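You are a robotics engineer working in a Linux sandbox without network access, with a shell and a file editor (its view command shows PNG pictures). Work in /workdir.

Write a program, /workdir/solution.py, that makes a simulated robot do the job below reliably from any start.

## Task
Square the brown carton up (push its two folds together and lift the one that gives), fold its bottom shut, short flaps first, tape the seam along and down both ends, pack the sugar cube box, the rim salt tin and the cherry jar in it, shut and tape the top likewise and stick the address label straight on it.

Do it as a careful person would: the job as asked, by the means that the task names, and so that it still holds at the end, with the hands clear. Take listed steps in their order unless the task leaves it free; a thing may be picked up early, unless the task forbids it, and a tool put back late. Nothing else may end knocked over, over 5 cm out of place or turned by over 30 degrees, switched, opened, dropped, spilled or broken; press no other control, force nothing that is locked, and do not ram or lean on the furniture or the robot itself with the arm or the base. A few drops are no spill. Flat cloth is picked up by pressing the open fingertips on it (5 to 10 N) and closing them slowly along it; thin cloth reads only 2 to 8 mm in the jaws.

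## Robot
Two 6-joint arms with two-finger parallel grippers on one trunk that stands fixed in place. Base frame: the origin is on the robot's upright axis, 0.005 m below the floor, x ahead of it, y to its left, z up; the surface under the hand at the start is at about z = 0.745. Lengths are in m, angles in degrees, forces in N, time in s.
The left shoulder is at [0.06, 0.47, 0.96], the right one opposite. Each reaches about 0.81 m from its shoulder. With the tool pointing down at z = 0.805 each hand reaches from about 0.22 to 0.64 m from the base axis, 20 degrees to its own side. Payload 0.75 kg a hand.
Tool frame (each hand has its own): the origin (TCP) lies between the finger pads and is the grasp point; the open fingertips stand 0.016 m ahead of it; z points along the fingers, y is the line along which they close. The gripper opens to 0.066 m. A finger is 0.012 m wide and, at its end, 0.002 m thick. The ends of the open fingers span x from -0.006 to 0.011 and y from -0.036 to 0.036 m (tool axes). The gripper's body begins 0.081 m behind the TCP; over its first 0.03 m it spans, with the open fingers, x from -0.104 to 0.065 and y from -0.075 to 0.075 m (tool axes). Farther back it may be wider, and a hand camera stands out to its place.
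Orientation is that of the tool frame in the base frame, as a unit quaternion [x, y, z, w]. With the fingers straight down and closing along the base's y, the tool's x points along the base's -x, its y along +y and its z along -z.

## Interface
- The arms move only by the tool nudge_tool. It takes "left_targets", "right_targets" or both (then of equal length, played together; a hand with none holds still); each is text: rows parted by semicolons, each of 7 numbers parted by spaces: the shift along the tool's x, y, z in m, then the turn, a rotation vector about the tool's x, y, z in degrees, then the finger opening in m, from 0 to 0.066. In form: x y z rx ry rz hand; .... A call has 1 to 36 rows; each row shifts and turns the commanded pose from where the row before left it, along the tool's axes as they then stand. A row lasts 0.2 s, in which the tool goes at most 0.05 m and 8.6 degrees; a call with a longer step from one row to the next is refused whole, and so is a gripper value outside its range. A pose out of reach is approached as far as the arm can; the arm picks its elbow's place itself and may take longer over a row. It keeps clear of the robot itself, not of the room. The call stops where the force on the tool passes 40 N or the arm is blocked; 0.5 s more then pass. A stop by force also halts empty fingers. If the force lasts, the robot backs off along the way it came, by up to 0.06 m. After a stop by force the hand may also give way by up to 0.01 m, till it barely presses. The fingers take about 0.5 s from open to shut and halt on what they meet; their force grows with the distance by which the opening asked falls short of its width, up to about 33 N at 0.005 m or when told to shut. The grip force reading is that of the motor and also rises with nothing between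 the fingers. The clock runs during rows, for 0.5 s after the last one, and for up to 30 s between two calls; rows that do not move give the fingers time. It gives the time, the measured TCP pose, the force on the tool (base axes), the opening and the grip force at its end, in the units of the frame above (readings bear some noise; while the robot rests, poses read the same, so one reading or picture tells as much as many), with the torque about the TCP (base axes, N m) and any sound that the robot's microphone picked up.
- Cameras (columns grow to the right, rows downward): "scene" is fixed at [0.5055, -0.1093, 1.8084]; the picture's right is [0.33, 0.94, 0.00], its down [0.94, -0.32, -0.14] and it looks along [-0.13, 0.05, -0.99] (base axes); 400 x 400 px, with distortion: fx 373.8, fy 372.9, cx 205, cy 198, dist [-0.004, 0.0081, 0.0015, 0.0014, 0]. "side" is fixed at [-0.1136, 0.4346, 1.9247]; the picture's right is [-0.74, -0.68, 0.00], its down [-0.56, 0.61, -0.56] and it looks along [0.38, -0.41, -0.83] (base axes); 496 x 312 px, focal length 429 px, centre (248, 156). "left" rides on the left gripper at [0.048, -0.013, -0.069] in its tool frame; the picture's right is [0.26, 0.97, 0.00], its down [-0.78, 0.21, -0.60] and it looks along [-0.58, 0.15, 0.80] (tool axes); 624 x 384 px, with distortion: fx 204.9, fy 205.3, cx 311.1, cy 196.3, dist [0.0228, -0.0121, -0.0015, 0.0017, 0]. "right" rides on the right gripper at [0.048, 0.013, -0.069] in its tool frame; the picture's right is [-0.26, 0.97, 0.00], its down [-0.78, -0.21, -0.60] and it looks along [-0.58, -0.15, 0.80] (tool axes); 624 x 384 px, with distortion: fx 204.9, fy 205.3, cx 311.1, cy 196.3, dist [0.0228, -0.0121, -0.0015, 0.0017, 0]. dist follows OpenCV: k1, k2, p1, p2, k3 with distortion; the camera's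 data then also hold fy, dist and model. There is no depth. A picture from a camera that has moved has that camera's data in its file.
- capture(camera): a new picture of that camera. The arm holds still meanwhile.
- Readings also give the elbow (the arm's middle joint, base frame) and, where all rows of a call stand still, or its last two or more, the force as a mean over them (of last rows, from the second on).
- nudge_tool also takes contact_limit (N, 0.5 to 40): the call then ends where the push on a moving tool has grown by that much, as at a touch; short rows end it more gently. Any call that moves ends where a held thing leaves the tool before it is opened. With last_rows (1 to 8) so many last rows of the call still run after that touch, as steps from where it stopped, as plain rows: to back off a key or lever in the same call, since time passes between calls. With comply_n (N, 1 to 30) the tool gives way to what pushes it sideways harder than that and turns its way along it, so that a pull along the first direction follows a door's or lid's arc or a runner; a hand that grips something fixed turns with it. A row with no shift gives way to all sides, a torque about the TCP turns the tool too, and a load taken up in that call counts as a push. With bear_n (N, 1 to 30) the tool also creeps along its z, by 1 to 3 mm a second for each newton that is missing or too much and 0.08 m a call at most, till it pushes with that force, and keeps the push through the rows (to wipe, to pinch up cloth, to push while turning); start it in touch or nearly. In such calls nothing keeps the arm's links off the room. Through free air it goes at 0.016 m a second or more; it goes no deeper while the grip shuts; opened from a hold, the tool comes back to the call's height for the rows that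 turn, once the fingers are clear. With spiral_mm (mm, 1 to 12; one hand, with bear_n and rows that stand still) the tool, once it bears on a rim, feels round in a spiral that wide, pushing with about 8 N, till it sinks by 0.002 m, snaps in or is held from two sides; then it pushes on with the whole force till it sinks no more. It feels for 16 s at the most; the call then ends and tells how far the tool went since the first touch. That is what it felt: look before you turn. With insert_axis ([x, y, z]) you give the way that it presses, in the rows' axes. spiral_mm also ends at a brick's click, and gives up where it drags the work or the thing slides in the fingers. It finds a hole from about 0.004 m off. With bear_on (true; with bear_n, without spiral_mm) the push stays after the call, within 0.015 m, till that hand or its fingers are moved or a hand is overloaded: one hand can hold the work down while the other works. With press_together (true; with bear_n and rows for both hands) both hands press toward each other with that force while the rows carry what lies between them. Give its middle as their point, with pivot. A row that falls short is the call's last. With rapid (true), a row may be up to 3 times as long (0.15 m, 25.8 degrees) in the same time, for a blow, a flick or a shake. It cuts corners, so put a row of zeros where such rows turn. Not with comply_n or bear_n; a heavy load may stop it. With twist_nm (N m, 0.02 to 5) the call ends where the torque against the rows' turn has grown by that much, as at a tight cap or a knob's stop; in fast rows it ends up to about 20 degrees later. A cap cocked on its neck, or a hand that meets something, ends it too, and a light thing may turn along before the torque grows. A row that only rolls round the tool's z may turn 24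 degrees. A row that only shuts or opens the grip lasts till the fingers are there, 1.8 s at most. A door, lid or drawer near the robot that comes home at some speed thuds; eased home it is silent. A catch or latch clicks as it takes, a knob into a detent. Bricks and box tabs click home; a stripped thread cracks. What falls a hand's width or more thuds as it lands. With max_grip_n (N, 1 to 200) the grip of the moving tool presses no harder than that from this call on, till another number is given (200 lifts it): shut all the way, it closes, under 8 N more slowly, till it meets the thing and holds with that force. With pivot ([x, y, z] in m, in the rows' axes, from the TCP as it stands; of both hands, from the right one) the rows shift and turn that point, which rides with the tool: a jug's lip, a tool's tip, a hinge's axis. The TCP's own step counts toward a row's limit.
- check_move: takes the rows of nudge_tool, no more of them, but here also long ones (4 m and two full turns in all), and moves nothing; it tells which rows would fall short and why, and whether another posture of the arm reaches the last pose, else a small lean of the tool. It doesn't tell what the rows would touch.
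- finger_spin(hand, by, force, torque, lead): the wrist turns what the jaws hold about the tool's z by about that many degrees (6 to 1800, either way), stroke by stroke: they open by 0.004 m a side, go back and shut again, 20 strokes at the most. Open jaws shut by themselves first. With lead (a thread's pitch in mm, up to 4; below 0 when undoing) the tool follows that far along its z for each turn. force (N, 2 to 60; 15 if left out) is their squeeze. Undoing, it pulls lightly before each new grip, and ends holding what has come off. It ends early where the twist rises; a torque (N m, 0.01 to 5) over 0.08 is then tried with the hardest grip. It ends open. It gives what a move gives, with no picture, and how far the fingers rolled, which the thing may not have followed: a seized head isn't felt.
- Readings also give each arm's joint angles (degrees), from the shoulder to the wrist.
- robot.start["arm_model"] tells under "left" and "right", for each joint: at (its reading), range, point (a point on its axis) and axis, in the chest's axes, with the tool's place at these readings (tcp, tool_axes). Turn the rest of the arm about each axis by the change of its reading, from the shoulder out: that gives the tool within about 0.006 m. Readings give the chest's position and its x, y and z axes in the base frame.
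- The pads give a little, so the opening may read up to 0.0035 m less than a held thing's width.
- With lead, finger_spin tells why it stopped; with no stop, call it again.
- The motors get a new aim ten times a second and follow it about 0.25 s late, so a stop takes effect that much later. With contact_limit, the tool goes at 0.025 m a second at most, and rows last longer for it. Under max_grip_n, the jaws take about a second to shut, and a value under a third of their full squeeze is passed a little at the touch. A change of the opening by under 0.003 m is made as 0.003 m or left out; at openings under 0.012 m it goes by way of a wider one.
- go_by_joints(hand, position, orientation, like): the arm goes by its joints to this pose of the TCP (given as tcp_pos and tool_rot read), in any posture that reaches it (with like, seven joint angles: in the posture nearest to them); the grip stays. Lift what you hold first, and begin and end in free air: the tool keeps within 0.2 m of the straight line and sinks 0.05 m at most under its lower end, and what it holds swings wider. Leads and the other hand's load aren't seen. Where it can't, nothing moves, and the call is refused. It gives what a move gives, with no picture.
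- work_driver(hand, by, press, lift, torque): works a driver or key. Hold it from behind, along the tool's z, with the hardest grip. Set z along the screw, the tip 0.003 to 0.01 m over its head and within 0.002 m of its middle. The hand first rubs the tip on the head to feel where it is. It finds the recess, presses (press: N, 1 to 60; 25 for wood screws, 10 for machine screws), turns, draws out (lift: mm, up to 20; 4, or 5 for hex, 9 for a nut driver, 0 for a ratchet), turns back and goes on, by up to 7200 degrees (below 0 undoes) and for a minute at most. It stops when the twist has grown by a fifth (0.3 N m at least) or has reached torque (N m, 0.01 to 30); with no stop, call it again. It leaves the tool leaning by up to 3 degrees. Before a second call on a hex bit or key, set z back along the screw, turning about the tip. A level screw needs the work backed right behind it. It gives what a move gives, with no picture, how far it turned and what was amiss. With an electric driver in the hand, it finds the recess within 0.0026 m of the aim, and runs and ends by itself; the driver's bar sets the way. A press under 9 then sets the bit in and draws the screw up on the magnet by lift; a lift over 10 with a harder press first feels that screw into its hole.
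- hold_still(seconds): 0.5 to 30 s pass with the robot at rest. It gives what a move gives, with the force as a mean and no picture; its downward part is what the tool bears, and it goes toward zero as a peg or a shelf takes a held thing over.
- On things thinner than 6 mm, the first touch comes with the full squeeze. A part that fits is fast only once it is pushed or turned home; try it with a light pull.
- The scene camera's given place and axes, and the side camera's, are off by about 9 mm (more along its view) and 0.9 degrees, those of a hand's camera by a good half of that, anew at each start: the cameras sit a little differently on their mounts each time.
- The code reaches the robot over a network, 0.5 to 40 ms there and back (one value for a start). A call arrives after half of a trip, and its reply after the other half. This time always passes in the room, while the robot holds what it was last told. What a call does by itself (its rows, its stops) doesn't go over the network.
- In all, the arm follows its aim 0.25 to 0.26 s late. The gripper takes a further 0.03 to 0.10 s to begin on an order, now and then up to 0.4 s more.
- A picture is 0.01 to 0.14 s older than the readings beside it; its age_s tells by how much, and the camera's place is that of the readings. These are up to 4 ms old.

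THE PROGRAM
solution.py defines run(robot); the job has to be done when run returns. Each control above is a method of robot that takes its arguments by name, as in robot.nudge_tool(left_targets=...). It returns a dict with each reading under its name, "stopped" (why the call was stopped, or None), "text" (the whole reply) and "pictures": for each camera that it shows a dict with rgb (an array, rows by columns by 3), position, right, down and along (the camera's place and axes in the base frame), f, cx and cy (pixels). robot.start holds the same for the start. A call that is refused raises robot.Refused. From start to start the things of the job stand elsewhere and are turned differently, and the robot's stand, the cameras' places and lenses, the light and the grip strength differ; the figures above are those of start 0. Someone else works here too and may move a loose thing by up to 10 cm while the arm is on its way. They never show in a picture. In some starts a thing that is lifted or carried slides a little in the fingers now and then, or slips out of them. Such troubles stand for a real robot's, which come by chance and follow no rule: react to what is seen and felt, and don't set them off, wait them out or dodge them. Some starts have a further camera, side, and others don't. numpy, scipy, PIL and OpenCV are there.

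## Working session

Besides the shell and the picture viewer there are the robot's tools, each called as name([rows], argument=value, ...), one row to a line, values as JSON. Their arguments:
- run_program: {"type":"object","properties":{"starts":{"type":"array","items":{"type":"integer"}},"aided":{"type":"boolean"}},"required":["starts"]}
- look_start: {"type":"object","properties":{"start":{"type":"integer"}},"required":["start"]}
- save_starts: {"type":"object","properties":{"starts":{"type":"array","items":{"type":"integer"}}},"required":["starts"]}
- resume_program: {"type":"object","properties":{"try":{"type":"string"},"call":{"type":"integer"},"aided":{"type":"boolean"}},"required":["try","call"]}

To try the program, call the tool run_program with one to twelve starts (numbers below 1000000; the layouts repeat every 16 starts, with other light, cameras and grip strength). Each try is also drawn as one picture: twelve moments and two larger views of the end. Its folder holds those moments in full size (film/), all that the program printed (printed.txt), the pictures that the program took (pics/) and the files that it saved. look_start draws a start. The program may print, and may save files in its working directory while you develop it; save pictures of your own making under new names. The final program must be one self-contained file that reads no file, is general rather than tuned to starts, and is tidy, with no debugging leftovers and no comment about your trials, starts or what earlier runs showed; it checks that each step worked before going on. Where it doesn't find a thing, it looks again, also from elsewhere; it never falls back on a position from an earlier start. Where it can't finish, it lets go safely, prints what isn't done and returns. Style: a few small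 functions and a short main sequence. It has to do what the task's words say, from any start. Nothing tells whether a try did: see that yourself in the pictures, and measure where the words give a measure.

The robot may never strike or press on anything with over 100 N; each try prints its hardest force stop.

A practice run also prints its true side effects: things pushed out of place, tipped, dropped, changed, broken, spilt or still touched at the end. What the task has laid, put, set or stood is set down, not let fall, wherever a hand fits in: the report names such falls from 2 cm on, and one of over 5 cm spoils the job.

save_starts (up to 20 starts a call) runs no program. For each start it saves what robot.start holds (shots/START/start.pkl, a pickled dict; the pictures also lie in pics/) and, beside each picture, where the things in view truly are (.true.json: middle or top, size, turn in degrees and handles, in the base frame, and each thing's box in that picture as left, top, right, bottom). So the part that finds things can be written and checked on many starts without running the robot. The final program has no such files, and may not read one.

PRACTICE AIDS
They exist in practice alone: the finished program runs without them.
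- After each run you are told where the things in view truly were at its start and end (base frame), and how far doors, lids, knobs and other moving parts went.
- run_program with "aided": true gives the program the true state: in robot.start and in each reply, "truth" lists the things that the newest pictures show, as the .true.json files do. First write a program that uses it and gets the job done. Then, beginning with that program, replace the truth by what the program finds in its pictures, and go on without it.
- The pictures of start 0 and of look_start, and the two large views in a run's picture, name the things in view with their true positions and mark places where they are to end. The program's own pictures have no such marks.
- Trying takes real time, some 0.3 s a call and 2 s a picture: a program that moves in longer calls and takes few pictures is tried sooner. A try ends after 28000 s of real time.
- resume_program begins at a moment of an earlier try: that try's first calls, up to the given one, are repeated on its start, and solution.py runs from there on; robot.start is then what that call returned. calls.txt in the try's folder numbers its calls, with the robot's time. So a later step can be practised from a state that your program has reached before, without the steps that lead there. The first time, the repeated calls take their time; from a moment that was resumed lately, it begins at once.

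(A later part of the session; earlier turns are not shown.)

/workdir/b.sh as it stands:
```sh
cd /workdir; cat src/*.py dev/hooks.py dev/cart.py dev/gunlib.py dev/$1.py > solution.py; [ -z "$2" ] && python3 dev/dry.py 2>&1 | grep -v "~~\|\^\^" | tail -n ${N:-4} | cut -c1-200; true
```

```bash
cd /workdir && cat src/10_core.py src/20_view.py
```

```text
"""Erects a flat carton, tapes its bottom, packs three goods, tapes its top and labels it."""
import itertools

import cv2
import numpy as np
from scipy.ndimage import map_coordinates
from scipy.optimize import least_squares
from scipy.spatial.transform import Rotation

X, Y, Z = np.eye(3)
OPEN = 0.066
CLEAR = 1.16


class Failed(Exception):
    """A step did not work and cannot be mended."""


# ---------------------------------------------------------------- geometry

def unit(v):
    return np.asarray(v, float) / np.linalg.norm(v)


def shift(x=0.0, y=0.0, z=0.0):
    pose = np.eye(4)
    pose[:3, 3] = x, y, z
    return pose


def turn(axis, degrees, about=(0.0, 0.0, 0.0)):
    pose = np.eye(4)
    pose[:3, :3] = cv2.Rodrigues(unit(axis) * np.radians(degrees))[0]
    pose[:3, 3] = about - pose[:3, :3] @ about
    return pose


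def twist(six):
    """The pose given by a shift and a rotation vector."""
    pose = shift(*six[:3])
    pose[:3, :3] = cv2.Rodrigues(np.array(six[3:], float))[0]
    return pose


def place(x, y, z, yaw):
    return shift(x, y, z) @ turn(Z, yaw)


def inverse(pose):
    return np.linalg.inv(pose)


def apply(pose, points):
    return np.asarray(points, float) @ pose[:3, :3].T + pose[:3, 3]


def rotvec(pose):
    return Rotation.from_matrix(pose[:3, :3]).as_rotvec()


def yaw_of(pose):
    return np.degrees(np.arctan2(pose[1, 0], pose[0, 0]))


def wrap(degrees, period=360.0):
    return (degrees + period / 2) % period - period / 2


def heading(yaw, dip=0.0):
    """Unit vector with this bearing that points so many degrees below level."""
    yaw, dip = np.radians([yaw, dip])
    return np.array([np.cos(yaw) * np.cos(dip), np.sin(yaw) * np.cos(dip), -np.sin(dip)])


def tool(point, yaw, dip, roll=0.0):
    """Tool pose whose fingers point along heading(yaw, dip); at roll 0 they close level."""
    return shift(*point) @ turn(Z, yaw) @ turn(Y, 90 + dip) @ turn(Z, roll)


def tips(point, yaw, dip, roll=0.0):
    """As tool, but the point is where the fingertips end."""
    return tool(point, yaw, dip, roll) @ shift(-0.0025, 0, -0.016)


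def between(a, b, share):
    pose = a @ twist(np.r_[0, 0, 0, rotvec(inverse(a) @ b) * share])
    pose[:3, 3] = a[:3, 3] + share * (b[:3, 3] - a[:3, 3])
    return pose


def apart(a, b):
    """Distance and angle between two poses."""
    step = inverse(a) @ b
    return np.linalg.norm(step[:3, 3]), np.degrees(np.linalg.norm(rotvec(step)))


def divide(starts, routes, step, degrees):
    """Cuts routes of equal length into the same number of short straight steps."""
    fine = [[] for _ in routes]
    for goals in zip(*routes):
        count = 1 + int(max(max(np.divide(apart(a, b), (step, degrees))) for a, b in zip(starts, goals)))
        for poses, a, b in zip(fine, starts, goals):
            poses += [between(a, b, (i + 1) / count) for i in range(count)]
        starts = goals
    return fine


# ---------------------------------------------------------------- arms

UPPER_ARM, FOREARM, HAND = np.array([0.05955, 0.0, 0.3]), 0.3, 0.1997
JOINT_LOW = np.radians([-170, -98, 12, -171, -101, -171])
JOINT_HIGH = np.radians([170, 69.5, 170, 171, 122, 171])
FRICTION = np.radians([0.17, 1.12, 0.55, 0.2, 0.25, 0.2])
SAG = np.radians([0, 0.2, 0.125, 0.8, 0.45, 0])
STIFFNESS = np.array([160.0, 230.0, 400.0, 72.0, 110.0, 20.0])


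def spin(axis, angle):
    c, s = np.cos(angle), np.sin(angle)
    return np.array([[[1, 0, 0], [0, c, -s], [0, s, c]],
                     [[c, 0, s], [0, 1, 0], [-s, 0, c]],
                     [[c, -s, 0], [s, c, 0], [0, 0, 1]]][axis])


class Arm:
    """Kinematics and servo model of one arm. Joint angles are true ones: reading plus offset."""

    def __init__(self, side, start):
        self.side = side
        self.signs = np.array([-1, 1, 1, -1, 1, -1]) if side == "left" else np.ones(6)
        self.shoulder = np.add(start["chest position"], start["arm_model"][side]["point"][1])
        self.offset = np.zeros(6)
        self.mount = np.zeros(6)
        self.trim = np.zeros(6)
        self.load = (0.0, np.zeros(3))
        self.push = np.zeros(3)
        self.grip = OPEN
        self.read(start)
        self.restart()

    def read(self, reply):
        self.reading = np.radians(np.delete(reply[self.side + "_joint angles"], 2)) * self.signs
        self.width = reply[self.side + "_grip_width"]
        self.force = np.array(reply[self.side + "_wrist_force"])

    def restart(self):
        self.sent, self.goal, self.drift = self.fk(self.reading), self.reading.copy(), np.zeros(6)

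    @property
    def q(self):
        return self.goal + self.offset

    @property
    def aim(self):
        return self.fk(self.q)

    @property
    def pose(self):
        return self.fk(self.reading + self.offset)

    def chain(self, q):
        """Tool pose, a point on each joint's axis, and the axes."""
        waist = spin(2, q[0])
        elbow = self.shoulder + waist @ spin(1, q[1]) @ UPPER_ARM
        fore = waist @ spin(1, q[1] + q[2] - np.pi / 2)
        wrist = elbow + FOREARM * fore[:, 0]
        hand = fore @ spin(0, q[3]) @ spin(1, q[4])
        pose = shift(*(wrist + HAND * hand[:, 0]))
        pose[:3, :3] = hand @ spin(0, q[5]) @ spin(1, np.pi / 2)
        points = np.array([self.shoulder, self.shoulder, elbow, wrist, wrist, wrist])
        return pose, points, np.array([Z, waist[:, 1], waist[:, 1], fore[:, 0], hand[:, 1], hand[:, 0]])

    def fk(self, q):
        return self.chain(q)[0]

    def postures(self, pose):
        """The joint angles that give a pose, with the wrist bent either way."""
        wrist = pose[:3, 3] - HAND * pose[:3, 2] - self.shoulder
        out, span, upper = np.hypot(*wrist[:2]), np.linalg.norm(wrist), np.linalg.norm(UPPER_ARM)
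        if not 0.1 < span < upper + FOREARM:
            return []
        lean = np.arctan2(out, wrist[2]) - np.arccos((upper ** 2 + span ** 2 - FOREARM ** 2) / (2 * upper * span))
        a, b = np.arctan2(wrist[1], wrist[0]), lean - np.arctan2(UPPER_ARM[0], UPPER_ARM[2])
        c = np.arctan2(out - upper * np.sin(lean), wrist[2] - upper * np.cos(lean)) - b
        m = (spin(2, a) @ spin(1, b + c - np.pi / 2)).T @ pose[:3, :3] @ spin(1, -np.pi / 2)
        both = np.array([[a, b, c, np.arctan2(s * m[1, 0], -s * m[2, 0]), s * np.arccos(np.clip(m[0, 0], -1, 1)),
                          np.arctan2(s * m[0, 1], s * m[0, 2])] for s in (1, -1)])
        return [q for q in both if np.all((q - self.offset > JOINT_LOW) & (q - self.offset < JOINT_HIGH))]

    def ik(self, pose, near=None):
        """The posture for a pose that continues from `near`; None if there is none."""
        near = self.q if near is None else near
        return next((q for q in self.postures(pose) if abs(q[3] - near[3]) < np.pi / 2 and abs(q[5] - near[5]) < 2), None)

    def follows(self, q, route):
        """Whether the arm can go along the whole route from posture q."""
        for pose in divide([self.fk(q)], [route], 0.03, 7)[0]:
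            q = self.ik(pose, q)
            if q is None:
                return False
        return True

    def entry(self, route):
        """The nearest posture from which the whole route can be followed; None if there is none."""
        near = sorted(self.postures(route[0]), key=lambda q: np.abs(q - self.q).sum())
        return next((q for q in near if self.follows(q, route)), None)

    def climb(self, q, height):
        """Postures that take the hand from q straight up to a height, with the wrist held stiff."""
        path = [q]
        for _ in range(25):
            pose, points, axes = self.chain(path[-1])
            rise = min(height - min(pose[2, 3], points[3, 2]), 0.035)
            if rise < 0.005:
                break
            rates = np.cross(axes[:3], pose[:3, 3] - points[:3])
            change = np.linalg.solve(rates @ rates.T + 0.001 * np.eye(3), rates @ Z * rise)
            path.append(np.clip(path[-1] + np.r_[change, 0, 0, 0], JOINT_LOW + self.offset, JOINT_HIGH + self.offset))
        return path

    def order(self, q):
        """The pose to command so that the joints come to rest at q despite friction and weight."""
        pose, points, axes = self.chain(q)
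        elbow, wrist = points[2], points[3]
        links = [(0.79, 0.25 * self.shoulder + 0.75 * elbow, 2), (0.73, 0.38 * elbow + 0.62 * wrist, 3),
                 (0.67, apply(pose, [-0.01, 0, -0.114]), 6)]

        def torque(mass, centre, joints=6):
            return 9.81 * mass * np.sum(np.cross(points - centre, Z) * axes, 1) * (np.arange(6) < joints)

        self.drift = np.clip(self.drift + (q - self.q) / np.radians(0.1), -1, 1)
        self.goal = q - self.offset
        strain = torque(self.load[0], apply(pose, self.load[1])) - np.cross(axes, pose[:3, 3] - points) @ self.push
        sag = SAG * sum(torque(*link) for link in links) + strain / STIFFNESS
        return self.fk(np.minimum(self.goal + self.drift * FRICTION - sag + self.trim, JOINT_HIGH + 0.007))

    def rows(self, order, count):
        """Rows of nudge_tool that take the commanded pose to `order`."""
        start, rows = self.sent, []
        for i in range(count):
            step = inverse(self.sent) @ between(start, order, (i + 1) / count)
            rows.append(" ".join("%.6f" % v for v in (*step[:3, 3], *np.degrees(rotvec(step)), self.grip)))
            self.sent = self.sent @ step
        return rows


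class Rig:
    """Both arms, moved in true base coordinates."""

    def __init__(self, robot):
        self.robot = robot
        self.left, self.right = Arm("left", robot.start), Arm("right", robot.start)
        self.reply = robot.start

    def note(self, reply):
        self.reply = reply
        self.left.read(reply)
        self.right.read(reply)

    def wait(self, seconds=0.5):
        self.note(self.robot.hold_still(seconds=seconds))

    def play(self, paths, **options):
        """Runs joint paths together. False if the robot cut them short."""
        rows = {arm: [] for arm in paths}
        for i in range(max(map(len, paths.values()))):
            orders = {arm: arm.order(path[min(i, len(path) - 1)]) for arm, path in paths.items()}
            count = 1 + int(max(max(np.divide(apart(arm.sent, orders[arm]), (0.049, 8.5))) for arm in paths))
            for arm in paths:
                rows[arm] += arm.rows(orders[arm], count)
        for i in range(0, max(map(len, rows.values())), 36):
            targets = {arm.side + "_targets": ";".join(rows[arm][i:i + 36]) for arm in paths}
            self.note(self.robot.nudge_tool(**targets, **options))
            if self.reply["stopped"] or "out of reach" in self.reply["text"]:
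                for arm in paths:
                    self.resync(arm)
                return False
        return True

    def jump(self, arm, q):
        """Lets the robot find its own way to a posture. False if it finds none."""
        before = arm.goal, arm.drift
        pose = arm.order(q)
        try:
            self.note(self.robot.go_by_joints(hand=arm.side, position=pose[:3, 3].tolist(),
                                              orientation=Rotation.from_matrix(pose[:3, :3]).as_quat().tolist(),
                                              like=np.insert(np.degrees(arm.goal) * arm.signs, 2, 0).tolist()))
        except self.robot.Refused:
            arm.goal, arm.drift = before
            return False
        arm.sent = pose
        return True

    def resync(self, arm):
        """Makes the commanded pose known again after a call was cut short."""
        arm.restart()
        self.jump(arm, arm.q)

    def move(self, routes, step=0.03, degrees=7.0, **options):
        """Takes each tool along straight lines through its list of poses."""
        paths = {arm: [arm.q] for arm in routes}
        for arm, poses in zip(routes, divide([arm.aim for arm in routes], list(routes.values()), step, degrees)):
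            for pose in poses:
                paths[arm].append(arm.ik(pose, paths[arm][-1]))
                if paths[arm][-1] is None:
                    raise Failed("the %s arm does not reach" % arm.side)
        return self.play({arm: path[1:] + path[-1:] for arm, path in paths.items()}, **options)

    def swing(self, goals, degrees=6.0):
        """Takes each arm to its joint angles by turning all joints evenly."""
        count = 1 + int(max(np.abs(q - arm.q).max() for arm, q in goals.items()) / np.radians(degrees))
        return self.play({arm: [*np.linspace(arm.q, q, count + 1)[1:], q] for arm, q in goals.items()})

    def rise(self, *arms, height=CLEAR):
        self.play({arm: arm.climb(arm.q, height) for arm in arms})

    def enter(self, routes, height=CLEAR):
        """Brings each hand from above to the first pose of its route, in a posture that suits all of it."""
        goals = {arm: arm.entry(route) for arm, route in routes.items()}
        for arm, q in goals.items():
            if q is None:
                raise Failed("the %s arm does not reach" % arm.side)
        self.rise(*routes, height=height)
        descents = {arm: arm.climb(q, height)[::-1] for arm, q in goals.items()}
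        for arm, path in descents.items():
            if path[0][4] * arm.q[4] > 0.05 or not self.jump(arm, path[0]):
                self.swing({arm: path[0]})
        self.play(descents)

    def jaws(self, widths, force=200):
        for arm, width in widths.items():
            arm.grip = width
        return self.play({arm: [arm.q] * 3 for arm in widths}, max_grip_n=force)


# ---------------------------------------------------------------- cameras

class View:
    """One picture with its lens and its place. A hand camera's place follows its arm's calibration."""

    def __init__(self, data, arm=None):
        self.rgb, self.arm = data["rgb"], arm
        self.focal = np.array([data["f"], data.get("fy", data["f"])])
        self.centre = np.array([data["cx"], data["cy"]]) - 0.5
        self.dist = np.array(data.get("dist", np.zeros(5)), float)
        self.given = shift(*data["position"])
        axes = np.column_stack([data["right"], data["down"], data["along"]])
        self.given[:3, :3] = Rotation.from_matrix(axes).as_matrix()
        if arm:
            self.reading = arm.reading
            self.on_tool = inverse(arm.fk(arm.reading)) @ self.given
        self.pose = self.calibrated(arm.offset, arm.mount) if arm else self.given

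    def calibrated(self, offset, mount):
        return self.arm.fk(self.reading + offset) @ self.on_tool @ twist(mount)

    def project(self, points, pose=None):
        local = apply(inverse(self.pose if pose is None else pose), points)
        x, y = np.moveaxis(local[..., :2] / np.maximum(local[..., 2:], 1e-3), -1, 0)
        k1, k2, p1, p2, k3 = self.dist
        r = np.minimum(x * x + y * y, 4)
        gain = 1 + r * (k1 + r * (k2 + r * k3))
        bent = [x * gain + 2 * p1 * x * y + p2 * (r + 2 * x * x), y * gain + p1 * (r + 2 * y * y) + 2 * p2 * x * y]
        return np.stack(bent, -1) * self.focal + self.centre

    def rays(self, pixels):
        bent = (np.reshape(pixels, (-1, 1, 2)) - self.centre) / self.focal
        flat = cv2.undistortPoints(bent, np.eye(3), self.dist)[:, 0]
        return np.c_[flat, np.ones(len(flat))] @ self.pose[:3, :3].T

    def drop(self, pixels, z):
        """Where the pixels' rays meet the level plane at height z."""
        rays = self.rays(pixels)
        return self.pose[:3, 3] + rays * ((z - self.pose[2, 3]) / np.minimum(rays[:, 2:], -1e-3))


def look(rig, arm):
    return View(rig.robot.capture(camera=arm.side)["pictures"][arm.side], arm)


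def sample(image, pixels):
    return map_coordinates(image, [pixels[..., 1], pixels[..., 0]], order=1, cval=np.nan)
```

```bash
cd /workdir && cat dev/hooks.py dev/cart.py dev/gunlib.py dev/e28.py
```

```text
# ================= DEV HOOKS
import pickle, os, sys, traceback, time
np.set_printoptions(precision=3, suppress=True, linewidth=220)
class Spy:
    def __init__(s, robot): s.r=robot; s.start=robot.start; s.Refused=robot.Refused; s.n=0; s.H=[]; s.T={}; s.seen(robot.start); s.t=0
    def seen(s,o):
        for t in o.get('truth') or []: s.T[t['name']]=dict(t,n=s.n)
    def __getattr__(s,name):
        f=getattr(s.r,name)
        def call(**kw):
            try: o=f(**kw)
            except s.Refused as e: print('REFUSED',name,str(e)[:200]); raise
            s.n+=1; s.seen(o); s.H+=['%d:'%s.n+l[7:] for l in o['text'].split('\n') if l.startswith('heard')]; s.t=o.get('time_s',s.t)
            ex=[l for l in o['text'].split('\n') if not l.startswith(('left_','right_','chest','time_s','taken','left joints','right joints','stops so','stopped in','heard: rip','heard: snap'))]
            if ex or o['stopped']: print('  #%d'%s.n,name,o['stopped'],' | '.join(ex)[:300])
            return o
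        return call
def show(rig,*arms,tag=''):
    for a in arms:
        print('#%d %s %s at'%(rig.robot.n,tag,a.side[0]),a.pose[:3,3],'err',((a.pose-a.aim)[:3,3]*1e3).round(1),'dq',np.degrees(a.reading-a.goal).round(1),'F',a.force.round(0),'w %.4f'%a.width)
def parts(rig):
    T=rig.robot.T; n=rig.robot.n; c=T.get('brown carton')
    if c is None: return
    print('   carton',c['centre'],c['yaw'],c['tilt'],' '.join('%s=%d'%(''.join(w[0] for w in k.split()[2:]).upper(),t['now']) for k,t in sorted(T.items()) if 'now' in t and t['n']==n))
def snap(rig,*cams):
    for c in cams or ('scene',): rig.robot.capture(camera=c)
    parts(rig)
OFF={0:([.8,-.28,.15,-.88,1.84,.53],[-1.19,-.06,-.12,3.36,.35,-1.88]),4:([1.58,-.81,.34,-5.15,.1,1.27],[-.32,.37,-.71,.27,1.69,-1.27]),13:([.65,-.56,.23,-1.72,.25,-1.41],[1.25,-.25,.19,-3.48,-.21,-1.92])}
def save(rig,name,**extra):
    extra['n']=rig.robot.n
    st={a.side:dict(a.__dict__) for a in (rig.left,rig.right)}
    pickle.dump((st,{k:v for k,v in rig.__dict__.items() if k not in('robot','left','right','reply')},extra),open(name+'.pkl','wb')); print('SAVED',name,'at call',rig.robot.n)
def load(rig,path,n=0):
    st,d,extra=pickle.load(open('/workdir/runs/'+path+'.pkl','rb')); rig.__dict__.update(d)
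    for a in (rig.left,rig.right): a.__dict__.update(st[a.side])
    rig.robot.n=n or extra.get('n',0)
    return extra
def rectify(v,T,xr,yr,res=.001):
    xs=np.arange(*xr,res); ys=np.arange(*yr,res)[::-1]; G=np.stack(np.meshgrid(xs,ys),-1); uv=v.project(apply(T,np.dstack([G,0*G[...,0]]))).astype(np.float32)
    im=cv2.remap(v.rgb[...,::-1].copy(),uv[...,0],uv[...,1],cv2.INTER_CUBIC)
    for x in np.arange(np.ceil(xr[0]/.02),xr[1]/.02):
        i=int(round((x*.02-xr[0])/res))
        for y in np.arange(np.ceil(yr[0]/.02),yr[1]/.02):
            j=int(round((ys[0]-y*.02)/res)); cv2.drawMarker(im,(i,j),(255,0,0),cv2.MARKER_CROSS,11 if x==y==0 else 3)
            if x==np.ceil(xr[0]/.02): cv2.putText(im,'%d'%(y*2),(i+3,j),0,.35,(255,0,0))
        cv2.putText(im,'%d'%(x*2),(i,10),0,.35,(255,0,0))
    return im
def gun_true(rig,cam='right'):
    rig.robot.capture(camera=cam); t=rig.robot.T['red tape gun']; print('   gun',t['centre'],t['yaw'],t['tilt'],t['foot_top_z'],t['handles'],'fresh' if t['n']==rig.robot.n else 'OLD'); return t
import builtins
def print(*a,**k):
    if '/runs/' in os.getcwd():
        with open('log.txt','a') as f: builtins.print(*a,**k,file=f)
    else: builtins.print(*a,**k)
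LOG=[]
def rec(rig,*arms):
    for a in arms:
        o=a.offset; a.offset=0*o; q=a.ik(a.sent,a.reading); a.offset=o
        if q is None: continue
        P,pts,ax=a.chain(a.reading); tau=np.cross(ax,P[:3,3]-pts)@a.force+ax@np.array(rig.reply[a.side+'_ft_torque'])
        LOG.append((a.side,q,a.reading.copy(),tau))
    pickle.dump(LOG,open('servo.pkl' if '/runs/' in os.getcwd() else '/tmp/servo.pkl','wb'))
HALF=np.array([.124,.089,.0555])
def press(point,inward,pair,lean=0.0,depth=0.0):
    inward,pair=unit(inward),unit(pair); T=shift(*(point+inward*(depth-.007*abs(np.sin(np.radians(lean))))))
    T[:3,:3]=np.column_stack([np.cross(pair,inward),pair,inward])
    return T@turn(Y,lean)@shift(-.0025,0,-.016)
def carton_true(rig,cams=('side','scene'),quiet=False):
    T={}
    for c in cams:
        try: T.update({t['name']:t for t in rig.robot.capture(camera=c)['truth']})
        except rig.robot.Refused: pass
    g=lambda n:T.get('brown carton '+n if n else 'brown carton')
    th=[g(n)['now'] for n in('left wall','right wall') if g(n)]+[180-g('back wall')['now']]*bool(g('back wall')); th=np.radians(th[0]) if th else np.pi/2
    w=np.array([np.cos(th),np.sin(th),0]); n=np.array([np.sin(th),-np.cos(th),0])
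    M={'front':(-.085*w-.002*Y,-Y,.0555),'back':(.085*w+.002*Y,Y,.0555),'left':(-.12*X-.002*n,-n,.0515),'right':(.12*X+.002*n,n,.0515)}; a=[];b=[]
    for k,(p,o,h) in M.items():
        t=g('' if k=='front' else k+' wall')
        if t: a.append(p); b.append(t['centre'])
        for e,s in(('bottom',1),('top',-1)):
            t=g('%s %s flap'%(k,e))
            if t: a.append(p+s*h*Z); b.append(t['pivot'])
    a,b=np.array(a),np.array(b); R_=Rotation.align_vectors(b-b.mean(0),a-a.mean(0))[0].as_matrix(); K=shift(*(b.mean(0)-R_@a.mean(0))); K[:3,:3]=R_
    if not quiet: print('   K',K[:3,3],'yaw %.1f tilt %.1f th %.1f res %.1f'%(yaw_of(K),np.degrees(np.arccos(np.clip(K[2,2],-1,1))),np.degrees(th),1e3*np.abs(apply(K,a)-b).max()),' '.join('%s=%d'%(''.join(w[0] for w in k.split()[2:4]).upper(),t['now']) for k,t in sorted(T.items(),key=lambda kt:kt[0].split()[::-1]) if 'flap' in k))
    rig.theta=np.degrees(th); return K
def flap_point(inward,angle,reach=.07,along=0.0,gap=.006):
    inward=np.asarray(inward,float); c,s=np.cos(np.radians(angle)),np.sin(np.radians(angle))
    hinge=-inward*[.122,.087,0]+Z*(.056 if inward[1] else .0515)+np.abs(np.cross(Z,inward))*along
    return hinge+reach*(s*inward+c*Z)+gap*(s*Z-c*inward)
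NOSE=shift(.140,-.051,.029)   # roller centre in G
def gunpose(p,lead,phi):
    # roller centre at p, handle (-x) at phi from the lead direction, z = up x lead
    d=heading(lead); h=d*np.cos(np.radians(phi))+Z*np.sin(np.radians(phi)); gz=np.cross(Z,d)
    T=shift(*p); T[:3,:3]=np.column_stack([-h,np.cross(gz,-h),gz]); return T
def gun_in_hand(rig,hold,cam='side'):
    rig.robot.capture(camera=cam); t=rig.robot.T['red tape gun']; N=rig.right.pose@inverse(hold)
    a=apply(inverse(N),t['centre']); b=apply(inverse(N),t['handles'][0]); d=a-b
    print('   gun mid err',((a-[-.14,.051,0])*1e3).round(0),'in-plane %.1f out %.1f'%(np.degrees(np.arctan2(d[1],d[0])-np.arctan2(.0185,.0934)),np.degrees(np.arctan2(d[2],d[0]))),'' if t['n']==rig.robot.n else 'OLD',rig.reply['right_ft_torque'])
def tape_state(rig,hold,tag='',cams=('side',)):
    R=rig.right; t=rig.robot.H; rig.robot.H=[]; F=R.force; dq=np.degrees(R.reading-R.goal).round(1)
    k=carton_true(rig,cams,True); N=inverse(k)@R.pose@inverse(hold)
    G=rig.robot.T.get('red tape gun'); txt=''
    if G and G['n']>rig.robot.n-len(cams):
        m,h=apply(inverse(k),G['centre']),apply(inverse(k),G['handles'][0]); d=m-h; phi=np.degrees(np.arctan2(-d[2],d[0]))+11.2; P=apply(gunpose(m,180,phi),[.14,-.051,0]); sl=d[1]/.0934
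        txt='TRUE x %.3f y %.3f z %.3f phi %.0f lean %.1f'%(P[0],m[1]+sl*.14,P[2],phi,np.degrees(sl))
    print('#%d'%rig.robot.n,tag,N[:3,3],txt,'w %.1f'%(R.width*1e3),'K',k[:2,3],'%.0f'%yaw_of(k),*t); return k

class Taper:
    def __init__(s,rig,K,hold): s.rig,s.K,s.hold=rig,K,hold; s.lean=0; s.y=0
    def g(s,x,z,phi,fx=0,fz=0):
        N=gunpose([x,s.y,z],180,phi); F=np.array([fx,0,fz]); T=N@s.hold; P=apply(T,[0,0,.012]); ax=T[:3,0]
        return s.K@shift(*(F*.002))@turn(ax,20*np.cross(N[:3,3]-P,F)@ax,P)@turn(T[:3,1],s.lean,P)@T
    def go(s,*p,step=.005):
        s.rig.move({s.rig.right:[s.g(*a) for a in p]},step=step,degrees=step*500); return tape_state(s.rig,s.hold,p[-1])
    def bear(s,f):
        L=s.rig.left
        for k in (.5,1): L.push=-Z*f*k; s.rig.move({L:[L.aim]})
W,H=.1365,.0705

def true_hold(rig,hold):
    if 'DRY' in globals(): return inverse(NOSE)@turn(Y,-20,[-.033,0,.022])@NOSE@hold
    rig.robot.capture(camera='side'); t=rig.robot.T['red tape gun']; G=rig.right.pose@inverse(NOSE@hold)
    a=apply(inverse(G),t['centre']); d=a-apply(inverse(G),t['handles'][0]); print('   in hand',a,np.degrees(np.arctan2(d[2],d[0])))
    return inverse(shift(a[0],0,a[2])@turn(Y,-np.degrees(np.arctan2(d[2],d[0])))@shift(z=-.029)@NOSE)@NOSE@hold

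def shut(rig,K):
    L,R=rig.left,rig.right
    def where(*arms):
        show(rig,*arms); return carton_true(rig)
    p=lambda a,x=-.085:K@shift(x,.087,.056)@turn(X,a)@tips([0,0,.058],0,12)
    L.grip=.05; R.grip=0.0
    rig.enter({L:[p(0,-.16),p(-12),p(70)]}); rig.move({L:[p(0)]},step=.012); rig.jaws({L:0}); rig.move({L:[p(-12)]}); where(L)
    arc=lambda i,a,**k:K@tips(flap_point(i,a,np.interp(a,[0,130],[.066,.06]),.006,**k),0,90)
    for i in (X,-X):
        rt=[arc(i,0,gap=.03)]+[arc(i,a,gap=.003) for a in range(0,131,10)]
        rig.enter({R:rt},K[2,3]+.19); rig.move({R:rt},step=.012); where(R); rig.move({R:[K@tips([0,.006,.09],0,90)@shift(x=i[0]*.04)]})
    w=lambda z:K@shift(.016,-.062,.0515-.012+z)@turn(X,-8)@tips([0,0,0],0,70,90)
    R.grip=.066
    rig.enter({R:[w(.11),w(0)]},K[2,3]+.19); rig.move({R:[w(-.008)]},step=.01); where(R)
    rig.move({L:[p(a) for a in range(0,71,10)]},step=.008,degrees=4); where(L)
    rig.move({R:[w(.12)]},step=.012); where(R); R.grip=.03
    r=lambda a,**k:K@tips(flap_point(Y,a,np.interp(a,[40,70],[.07,.06]),np.interp(a,[70,80],[-.06,.05]),**k),90,np.interp(a,[0,60,80,90],[45,60,60,80]))
    rig.enter({R:[r(0,gap=.04),r(90)]},K[2,3]+.19)
    rig.move({R:[r(a,gap=.002) for a in range(0,91,10)]},step=.01); where(R)
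    rig.jaws({L:.02}); rig.move({L:[L.aim@shift(z=-.07)]}); K=where(L); L.grip=.066
    l=lambda a,**k:K@tips(flap_point(-Y,a,.064,-.05,**k),-28,40)@shift(0,-.034,0)
    rig.enter({L:[l(25,gap=.03),l(90)]},K[2,3]+.19)
    rig.move({L:[l(a,gap=.003) for a in range(30,91,10)]},step=.01); L.push=-8*Z; rig.move({L:[L.aim]})
    rig.rise(R); return where(L)
def tape(rig,K,G):
    L,R=rig.left,rig.right
    T=G@tips([-.032,-.019,.020],0,56,180); R.grip=.04; hold=inverse(G@NOSE)@T
    rig.enter({R:[shift(z=.08)@T,T]}); rig.move({R:[T]}); rig.jaws({R:0}); R.load=(.42,apply(inverse(hold),[-.13,.05,0]))
    rig.move({R:[shift(z=.09)@T]},step=.008); hold=true_hold(rig,hold)
    rig.move({R:[shift(z=.30)@T]}); t=Taper(rig,K,hold); go,g=t.go,t.g; up=R.q
    q=R.entry([g(.17,.10,100),g(.14,.01,130),g(.137,.07,90),g(0,.07,80),g(-.137,.07,50),g(-.137,0,15)])
    rig.swing({R:q},4); go((.16,.005,118),step=.015)
    go((W,.005,118)); t.bear(18)
    go((W,.005,118,-4.5)); go((W,.048,118,-4.5)); go((W,H,110,-3)); go((.095,H,84,0,-7)); go((.06,H,80,0,-7))
    L.push=0*Z; side=K@tips([-.03,.066,.058],-35,32,-30); L.grip=0
    rig.move({L:[shift(z=.025)@L.aim,shift(z=.02)@side,side]},step=.01); t.bear(22); show(rig,L)
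    go((-.02,H,80,0,-7)); go((-.122,H,80,0,-7)); go((-.122,H,78),(-.13,H,45),(-.14,.064,25),(-.14,.056,22))
    go((-W,.056,22,4.5)); go((-W,.03,22,4.5)); go((-W,0.01,22,4.5)); go((-W-.005,.01,40)); go((-W-.012,-.005,65)); go((-W-.03,-.02,75)); go((-W-.09,0,75)); go((-W-.08,.1,75))
    L.push=0*Z; rig.move({L:[shift(z=.05)@side]})
    rig.move({R:[g(0,.15,80)]}); rig.swing({R:up},4); rig.move({R:[shift(z=.07)@T]}); rig.move({R:[T]},step=.006); R.load=(0,0*Z); rig.jaws({R:.045}); rig.move({R:[shift(z=.1)@T]}); gun_true(rig,'side')
    rig.rise(L,R); return carton_true(rig)
def run(robot):
    rig=Rig(Spy(robot)); L,R=rig.left,rig.right
    K=rig.expect=load(rig,'028_start4/up',60)['K']
    K=shut(rig,K); save(rig,'shut',K=K)
    K=tape(rig,K,place(.472,-.561,.742,12)); save(rig,'taped',K=K)
```

```bash
cd /workdir && sh b.sh e28 && cat dev/e10.py dev/e13.py dev/dry.py dev/off.py dev/lib.py && cat last.sh crop.py montage.py stack.py
```

```text
dry ok
def run(robot):
    rig=Rig(Spy(robot)); L,R=rig.left,rig.right
    L.offset,R.offset=np.radians(OFF[4]); rig.resync(L); rig.resync(R)
    C=place(.401,-.137,.742,2); L.grip=.03; R.grip=.05
    l=lambda y,z,d=80: C@tips([-.02,y,z],-90,d)
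    r=lambda y,z,d=45: C@tips([-.02,y,z],90,d)
    def where():
        show(rig,L,R); K=carton_true(rig,('side',)); t=np.radians(rig.theta)
        print('      s',[round(apply(inverse(K)@a.pose,[.0025,0,.016])[1]/np.sin(t)+.085,3) for a in (L,R)])
    rig.swing({L:L.ik(l(.135,.12)),R:R.ik(r(-.315,.2,70))})
    rig.move({L:[l(.135,.02),l(.133,0)],R:[r(-.31,.02,55),r(-.31,0.002,55)]})
    def arc(a,rad=.172,d=55): return r(-.109-rad*np.cos(np.radians(a)),.002+rad*np.sin(np.radians(a)),d)
    for a,rad in ((0,.167),(6,.166),(12,.166),(20,.166),(35,.168),(50,.169)):
        rig.move({R:[arc(a,rad)]},step=.008); where()
    if rig.theta<20: return
    C=shift(-.04,-.10)@C
    rig.move({L:[l(.133,.002,65)],R:[arc(50,.169)]},step=.008); where()
    for a,d in ((65,60),(80,54)):
        rig.move({L:[l(.133,.006,d)],R:[arc(a,.169,45)]},step=.008); where()
    save(rig,'s80',C=C)
    def up(p): return l(-.109+.24*np.cos(np.radians(p)),.006+.24*np.sin(np.radians(p)),np.interp(p,[0,20,50],[54,35,15]))
    for p in (5,12,24,36,48,60,70):
        rig.move({L:[up(p)],R:[arc(80,.169,np.interp(p,[0,40],[45,15]))]},step=.008); where()
    save(rig,'over',C=C)
    for p in (55,40,25,10,0):
        rig.move({L:[up(p)],R:[arc(80,.169,15)]},step=.008); where()
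    for a in (70,60,50): rig.move({R:[arc(a,.172,15)]},step=.008); where()
def run(robot):
    rig=Rig(Spy(robot)); L,R=rig.left,rig.right
    K=load(rig,'023_start4/lying')['K']; L.grip=R.grip=.06
    def where():
        show(rig,L,R); return carton_true(rig,('side',))
    hl=lambda K,lean,d:K@press(np.array([-.124,.02,0]),X,-Z,lean,d)
    hr=lambda K,lean,d:K@press(np.array([.124,.02,0]),-X,Z,lean,d)
    D=.005
    K1=shift(z=.11)@K; K2=place(.385,-.20,.742+.19,-90); K3=place(.385,-.20,.742+.17,-55); K4=shift(z=-.027)@K3
    Ks=divide([K],[[K1,K2,K3,K4]],.015,5.5)[0]
    rig.enter({L:[hl(K,8,-.03)]+[hl(k,8,D) for k in Ks],R:[hr(K,0,-.03)]+[hr(k,0,D) for k in Ks]})
    rig.move({L:[hl(K,8,D)],R:[hr(K,0,D)]},step=.008); where()
    for ks in (Ks[:9],Ks[9:26],Ks[26:]):
        rig.move({L:[hl(k,8,D) for k in ks],R:[hr(k,0,D) for k in ks]}); where()
    for d in (-.005,-.04):
        rig.move({L:[hl(K4,8,d)],R:[hr(K4,0,d)]},step=.005); K=where()
    print(np.degrees([L.q,R.q])); rig.rise(L,R)
    save(rig,'up',K=K); S=np.linspace(0,1,10)[1:]
    g=lambda K,z:K@tool([0,-.087,z],0,90)
    K5=place(.385,-.2,K[2,3],-12)
    rig.enter({R:[g(K,.2),g(K5,.115)]}); rig.move({R:[g(K,.115)]}); rig.jaws({R:0}); where()
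    rig.move({R:[g(between(K,K5,s),.115) for s in S]},step=.008); where()
    rig.jaws({R:.04}); rig.move({R:[g(K5,.2)]}); K=where(); save(rig,'placed',K=K)
import sys,pickle,types
g={}; exec(compile(open('/workdir/solution.py').read(),'solution.py','exec'),g); np=g['np']
class R:
    Refused=KeyError; start=pickle.load(open('/workdir/shots/4/start.pkl','rb'))
    def capture(s,**k): return dict(text='',stopped=None,truth=[],pictures=s.start['pictures'])
def play(rig,paths,**o):
    for a,p in paths.items(): a.goal=a.reading=p[-1]-a.offset
    return True
Rig=g['Rig']; Rig.play=play; Rig.jump=lambda rig,a,q:play(rig,{a:[q]}); Rig.wait=lambda *a:0
g.update(gun_true=lambda *a:0,tape_state=lambda rig,*a:rig.expect,show=lambda *a,**k:0,save=lambda *a,**k:0,snap=lambda *a:0,gun_in_hand=lambda *a,**k:0,carton_true=lambda rig,*a,**k:rig.expect,DRY=True)
g['run'](R()); print('dry ok')
import sys,pickle,glob
src=''.join(open(f).read() for f in sorted(glob.glob('/workdir/src/*.py'))+['/workdir/dev/%s.py'%n for n in('hooks','cart','gunlib')])
exec(compile(src,'sol','exec'))
class _R:
    Refused=KeyError; n=0
    def __init__(s,k=4): s.start=pickle.load(open('/workdir/shots/%d/start.pkl'%k,'rb'))
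def mk(k=4):
    rig=Rig(_R(k)); return rig,rig.left,rig.right
import glob,sys
sys.path.insert(0,'/workdir')
from montage import montage
for f in sorted(glob.glob('/workdir/src/*.py'))+['/workdir/dev/hooks.py']: exec(compile(open(f).read(),f,'exec'))
import json
def truth(s):
    T={}
    for f in glob.glob(f'/workdir/shots/{s}/pics/*.true.json'):
        for t in json.load(open(f))['things']: T[t['name']]=t
    return T
# usage: last.sh [cols scale [first count]]
cd /workdir; D=$(ls -dt runs/* | head -1); echo $D; cat $D/log.txt 2>/dev/null | cut -c1-${W:-260}
[ -n "$1" ] && python3 montage.py tmp/m.png $1 $2 $(ls $D/pics/*.png | grep -v /000_ | tail -n +${3:-1} | head -${4:-12})
true
# crop.py cam cols scale x0 x1 y0 y1 rot [first count]
import sys,glob,os,cv2
from montage import montage
a=sys.argv; D=os.environ.get('D') or max(glob.glob('/workdir/runs/*'),key=os.path.getmtime)
fs=sorted([f for f in glob.glob(D+'/pics/*_%s.png'%a[1]) if '/000_' not in f],key=lambda f:int(os.path.basename(f).split('_')[0]))
if len(a)>9: fs=[f for f in fs if int(os.path.basename(f).split('_')[0])>=int(a[9])][:int(a[10])]
ims=[]
for f in fs:
    im=cv2.imread(f)[int(a[6]):int(a[7]),int(a[4]):int(a[5])]
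    if a[8]=='1': im=cv2.rotate(im,cv2.ROTATE_180)
    im=cv2.resize(im,None,fx=float(a[3]),fy=float(a[3]),interpolation=cv2.INTER_CUBIC if float(a[3])>1 else cv2.INTER_AREA); cv2.putText(im,os.path.basename(f)[:-4],(2,12),0,.45,(255,255,0)); ims.append(im)
montage(ims,os.environ.get('O','tmp/m.png'),int(a[2]))
import sys, cv2, numpy as np
def montage(paths, out, cols, scale=1.0):
    ims=[cv2.imread(p) if isinstance(p,str) else p for p in paths]
    ims=[cv2.resize(i,None,fx=scale,fy=scale,interpolation=cv2.INTER_CUBIC) for i in ims]
    h=max(i.shape[0] for i in ims); w=max(i.shape[1] for i in ims)
    rows=(len(ims)+cols-1)//cols
    M=np.zeros((rows*h,cols*w,3),np.uint8)
    for k,i in enumerate(ims):
        r,c=divmod(k,cols); M[r*h:r*h+i.shape[0],c*w:c*w+i.shape[1]]=i
    cv2.imwrite(out,M)
if __name__=='__main__':
    montage(sys.argv[4:],sys.argv[1],int(sys.argv[2]),float(sys.argv[3]))
import cv2,numpy as np,sys
I=[cv2.imread(f) for f in sys.argv[1:] or ('tmp/m.png','tmp/m2.png')]; w=max(i.shape[1] for i in I)
cv2.imwrite('tmp/m.png',np.vstack([np.pad(i,((0,0),(0,w-i.shape[1]),(0,0))) for i in I]))
```

resume_program(try="028_start4", call=60, aided=true)

```text
start 4: the program crashed; ended at 163 s after 47 calls; force stops 2, the hardest at 40 N; side effects: gift carton front bottom is still touched; picture: runs/050_start4/film.png
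truly, at the start (base frame, m): brown carton middle [0.401, -0.137, 0.744], turned -88.0 degrees; sugar cube box middle [0.337, 0.19, 0.759], turned 132.0 degrees; brown carton inside top [0.352, -0.139, 0.831], turned -88.0 degrees; rim salt tin middle [0.296, 0.061, 0.759], turned 123.0 degrees; cherry jar middle [0.429, 0.044, 0.772], turned 159.0 degrees; address label middle [0.541, 0.134, 0.817], turned -113.0 degrees; brown carton left bottom flap middle [0.305, -0.105, 0.751], turned to 0.0 degrees (shut 90.0, open 0.0); brown carton front bottom flap middle [0.302, -0.14, 0.744], turned to 0.0 degrees (shut 90.0, open 0.0); brown carton left wall middle [0.4, -0.102, 0.751], turned to 2.0 degrees (shut 90.0, open 0.0); brown carton back bottom flap middle [0.307, -0.31, 0.754], turned to 0.0 degrees (shut 90.0, open 0.0); brown carton back wall middle [0.406, -0.307, 0.754], turned to 178.0 degrees (shut 90.0, open 0.0); brown carton left top flap middle [0.495, -0.099, 0.751], turned to 0.0 degrees (shut 90.0, open 0.0); label feeder middle [0.565, 0.123, 0.78], turned -113.0 degrees; brown carton front top flap middle [0.5, -0.134, 0.744], turned to 0.0 degrees (shut 90.0, open 0.0); brown carton back top flap middle [0.505, -0.304, 0.754], turned to 0.0 degrees (shut 90.0, open 0.0)
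truly, at the end (base frame, m): brown carton middle [0.39, -0.315, 0.884], turned -140.0 degrees; sugar cube box middle [0.337, 0.19, 0.759], turned 132.0 degrees; brown carton inside top [0.446, -0.382, 0.933], turned -140.0 degrees; rim salt tin middle [0.296, 0.061, 0.759], turned 123.0 degrees; cherry jar middle [0.436, 0.049, 0.772], turned 161.0 degrees; address label middle [0.541, 0.134, 0.817], turned -113.0 degrees; brown carton front bottom flap middle [0.391, -0.316, 0.983], turned to 1.4 degrees (shut 90.0, open 0.0); brown carton left bottom flap middle [0.504, -0.332, 0.945], turned to 77.4 degrees (shut 90.0, open 0.0); brown carton left wall middle [0.537, -0.306, 0.884], turned to 87.9 degrees (shut 90.0, open 0.0); brown carton front top flap middle [0.389, -0.314, 0.785], turned to -1.3 degrees (shut 90.0, open 0.0); brown carton back bottom flap middle [0.487, -0.441, 0.98], turned to 19.8 degrees (shut 90.0, open 0.0); brown carton right bottom flap middle [0.349, -0.462, 0.979], turned to -0.3 degrees (shut 90.0, open 0.0); brown carton left top flap middle [0.536, -0.307, 0.789], turned to 1.0 degrees (shut 90.0, open 0.0); brown carton right wall middle [0.35, -0.462, 0.884], turned to 87.9 degrees (shut 90.0, open 0.0); brown carton back wall middle [0.496, -0.453, 0.884], turned to 92.1 degrees (shut 90.0, open 0.0); brown carton right top flap middle [0.349, -0.462, 0.789], turned to 0.0 degrees (shut 90.0, open 0.0)
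truly, parts that move: brown carton left bottom flap turns from 90 (shut) to 0 (open) degrees: 0 at the start, -0.1 to 109.4 on the way, 77.4 at the end; brown carton front bottom flap turns from 90 (shut) to 0 (open) degrees: 0 at the start, -1.1 to 1.4 on the way, 1.4 at the end; brown carton left wall turns from 90 (shut) to 0 (open) degrees: 2 at the start, 2 to 135 on the way, 87.9 at the end; brown carton back bottom flap turns from 90 (shut) to 0 (open) degrees: 0 at the start, -0.7 to 48.8 on the way, 19.8 at the end; brown carton back wall turns from 90 (shut) to 0 (open) degrees: 178 at the start, 45 to 178 on the way, 92.1 at the end; brown carton left top flap turns from 90 (shut) to 0 (open) degrees: 0 at the start, 0 to 1.3 on the way, 1 at the end; brown carton front top flap turns from 90 (shut) to 0 (open) degrees: 0 at the start, -1.3 to 1.6 on the way, -1.3 at the end; brown carton back top flap turns from 90 (shut) to 0 (open) degrees: 0 at the start, -0.6 to 1.7 on the way, 1.1 at the end
Traceback (most recent call last):
  File "solution.py", line 553, in run
    K=shut(rig,K); save(rig,'shut',K=K)
  File "solution.py", line 530, in shut
    rig.enter({L:[l(25,gap=.03),l(90)]},K[2,3]+.19)
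    ~~~~~~~~~^^^^^^^^^^^^^^^^^^^^^^^^^^^^^^^^^^^^^^
  File "solution.py", line 322, in enter
    raise Failed("the %s arm does not reach" % arm.side)
<run_path>.Failed: the left arm does not reach
```

```bash
cd /workdir && W=200 ./last.sh
```

```text
runs/050_start4
#66  l at [ 0.421 -0.06   1.003] err [-0.3 -0.5  1.3] dq [-0.1 -0.1 -0.1 -0.2  0.2  0.4] F [-8.  8.  4.] w 0.0000
   K [ 0.4   -0.218  0.884] yaw -56.9 tilt 0.0 th 76.1 res 0.7 BB=0 FB=0 LB=0 RB=0 BT=0 FT=1 LT=0
#72  r at [ 0.362 -0.13   0.935] err [ 4.4  3.9 19.5] dq [ 0.1 -1.8 -1.1 -0.5  0.3  0.1] F [ 9. 10. 30.] w 0.0000
   K [ 0.428 -0.276  0.888] yaw -53.8 tilt 2.3 th 76.1 res 0.6 BB=0 FB=0 LB=0 RB=0 BT=0 FT=1 LT=0
  #79 nudge_tool stopped in row 18 (right hand): the force on the tool passed its limit at 40 N (the readings are from after the stop); the commanded pose is now the measured one 
#80  r at [ 0.442 -0.239  0.949] err [0. 0. 0.] dq [0. 0. 0. 0. 0. 0.] F [-6. -3. -2.] w 0.0000
   K [ 0.436 -0.291  0.886] yaw -52.2 tilt 1.1 th 76.1 res 0.5 BB=0 FB=0 LB=1 RB=0 BT=0 FT=1 LT=0
#88  r at [ 0.35  -0.242  0.945] err [ 5.2 -1.6 14.2] dq [-0.1 -1.4 -0.9 -1.2  1.  -1.4] F [ 8.  6. 35.] w 0.0648
   K [ 0.389 -0.235  0.919] yaw -63.2 tilt 24.3 th 87.6 res 0.6 BB=0 FB=-1 LB=107 RB=0 BT=1 FT=0 RT=0
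#91  l at [ 0.357 -0.099  0.988] err [-2.4 -0.4 26.5] dq [-0.3 -2.2 -0.  -0.1 -0.6  0.3] F [-6. 13. 12.] w 0.0000
   K [ 0.388 -0.234  0.919] yaw -61.5 tilt 23.8 th 88.0 res 0.6 BB=48 FB=1 LB=109 RB=0 FT=0 LT=0 RT=0
#94  r at [ 0.344 -0.24   1.061] err [-0.5  0.2  2. ] dq [ 0.1 -0.3  0.   0.  -0.1 -0.2] F [-0. -1. -8.] w 0.0659
   K [ 0.392 -0.262  0.926] yaw -55.9 tilt 39.5 th 87.8 res 0.7 BB=25 FB=0 LB=80 RB=0 FT=0 LT=1 RT=0
#101  r at [ 0.396 -0.253  0.957] err [ 0.9  1.5 -0.7] dq [ 0.   0.5 -0.5  0.1  0.3 -0.2] F [-13.  -7.  -4.] w 0.0300
   K [ 0.443 -0.384  0.884] yaw -140.3 tilt 0.0 th 87.9 res 0.8 BB=19 FB=1 LB=77 RB=0 FT=-1 LT=1 RT=0
#105  l at [ 0.308 -0.046  0.968] err [-3.1  2.7  1.8] dq [-0.5 -0.8  0.7 -1.1 -0.   1.4] F [  5. -13.  -8.] w 0.0200
   K [ 0.443 -0.384  0.884] yaw -140.3 tilt 0.0 th 87.9 res 0.8 BB=19 FB=1 LB=77 RB=0 FT=-1 LT=1 RT=0
```

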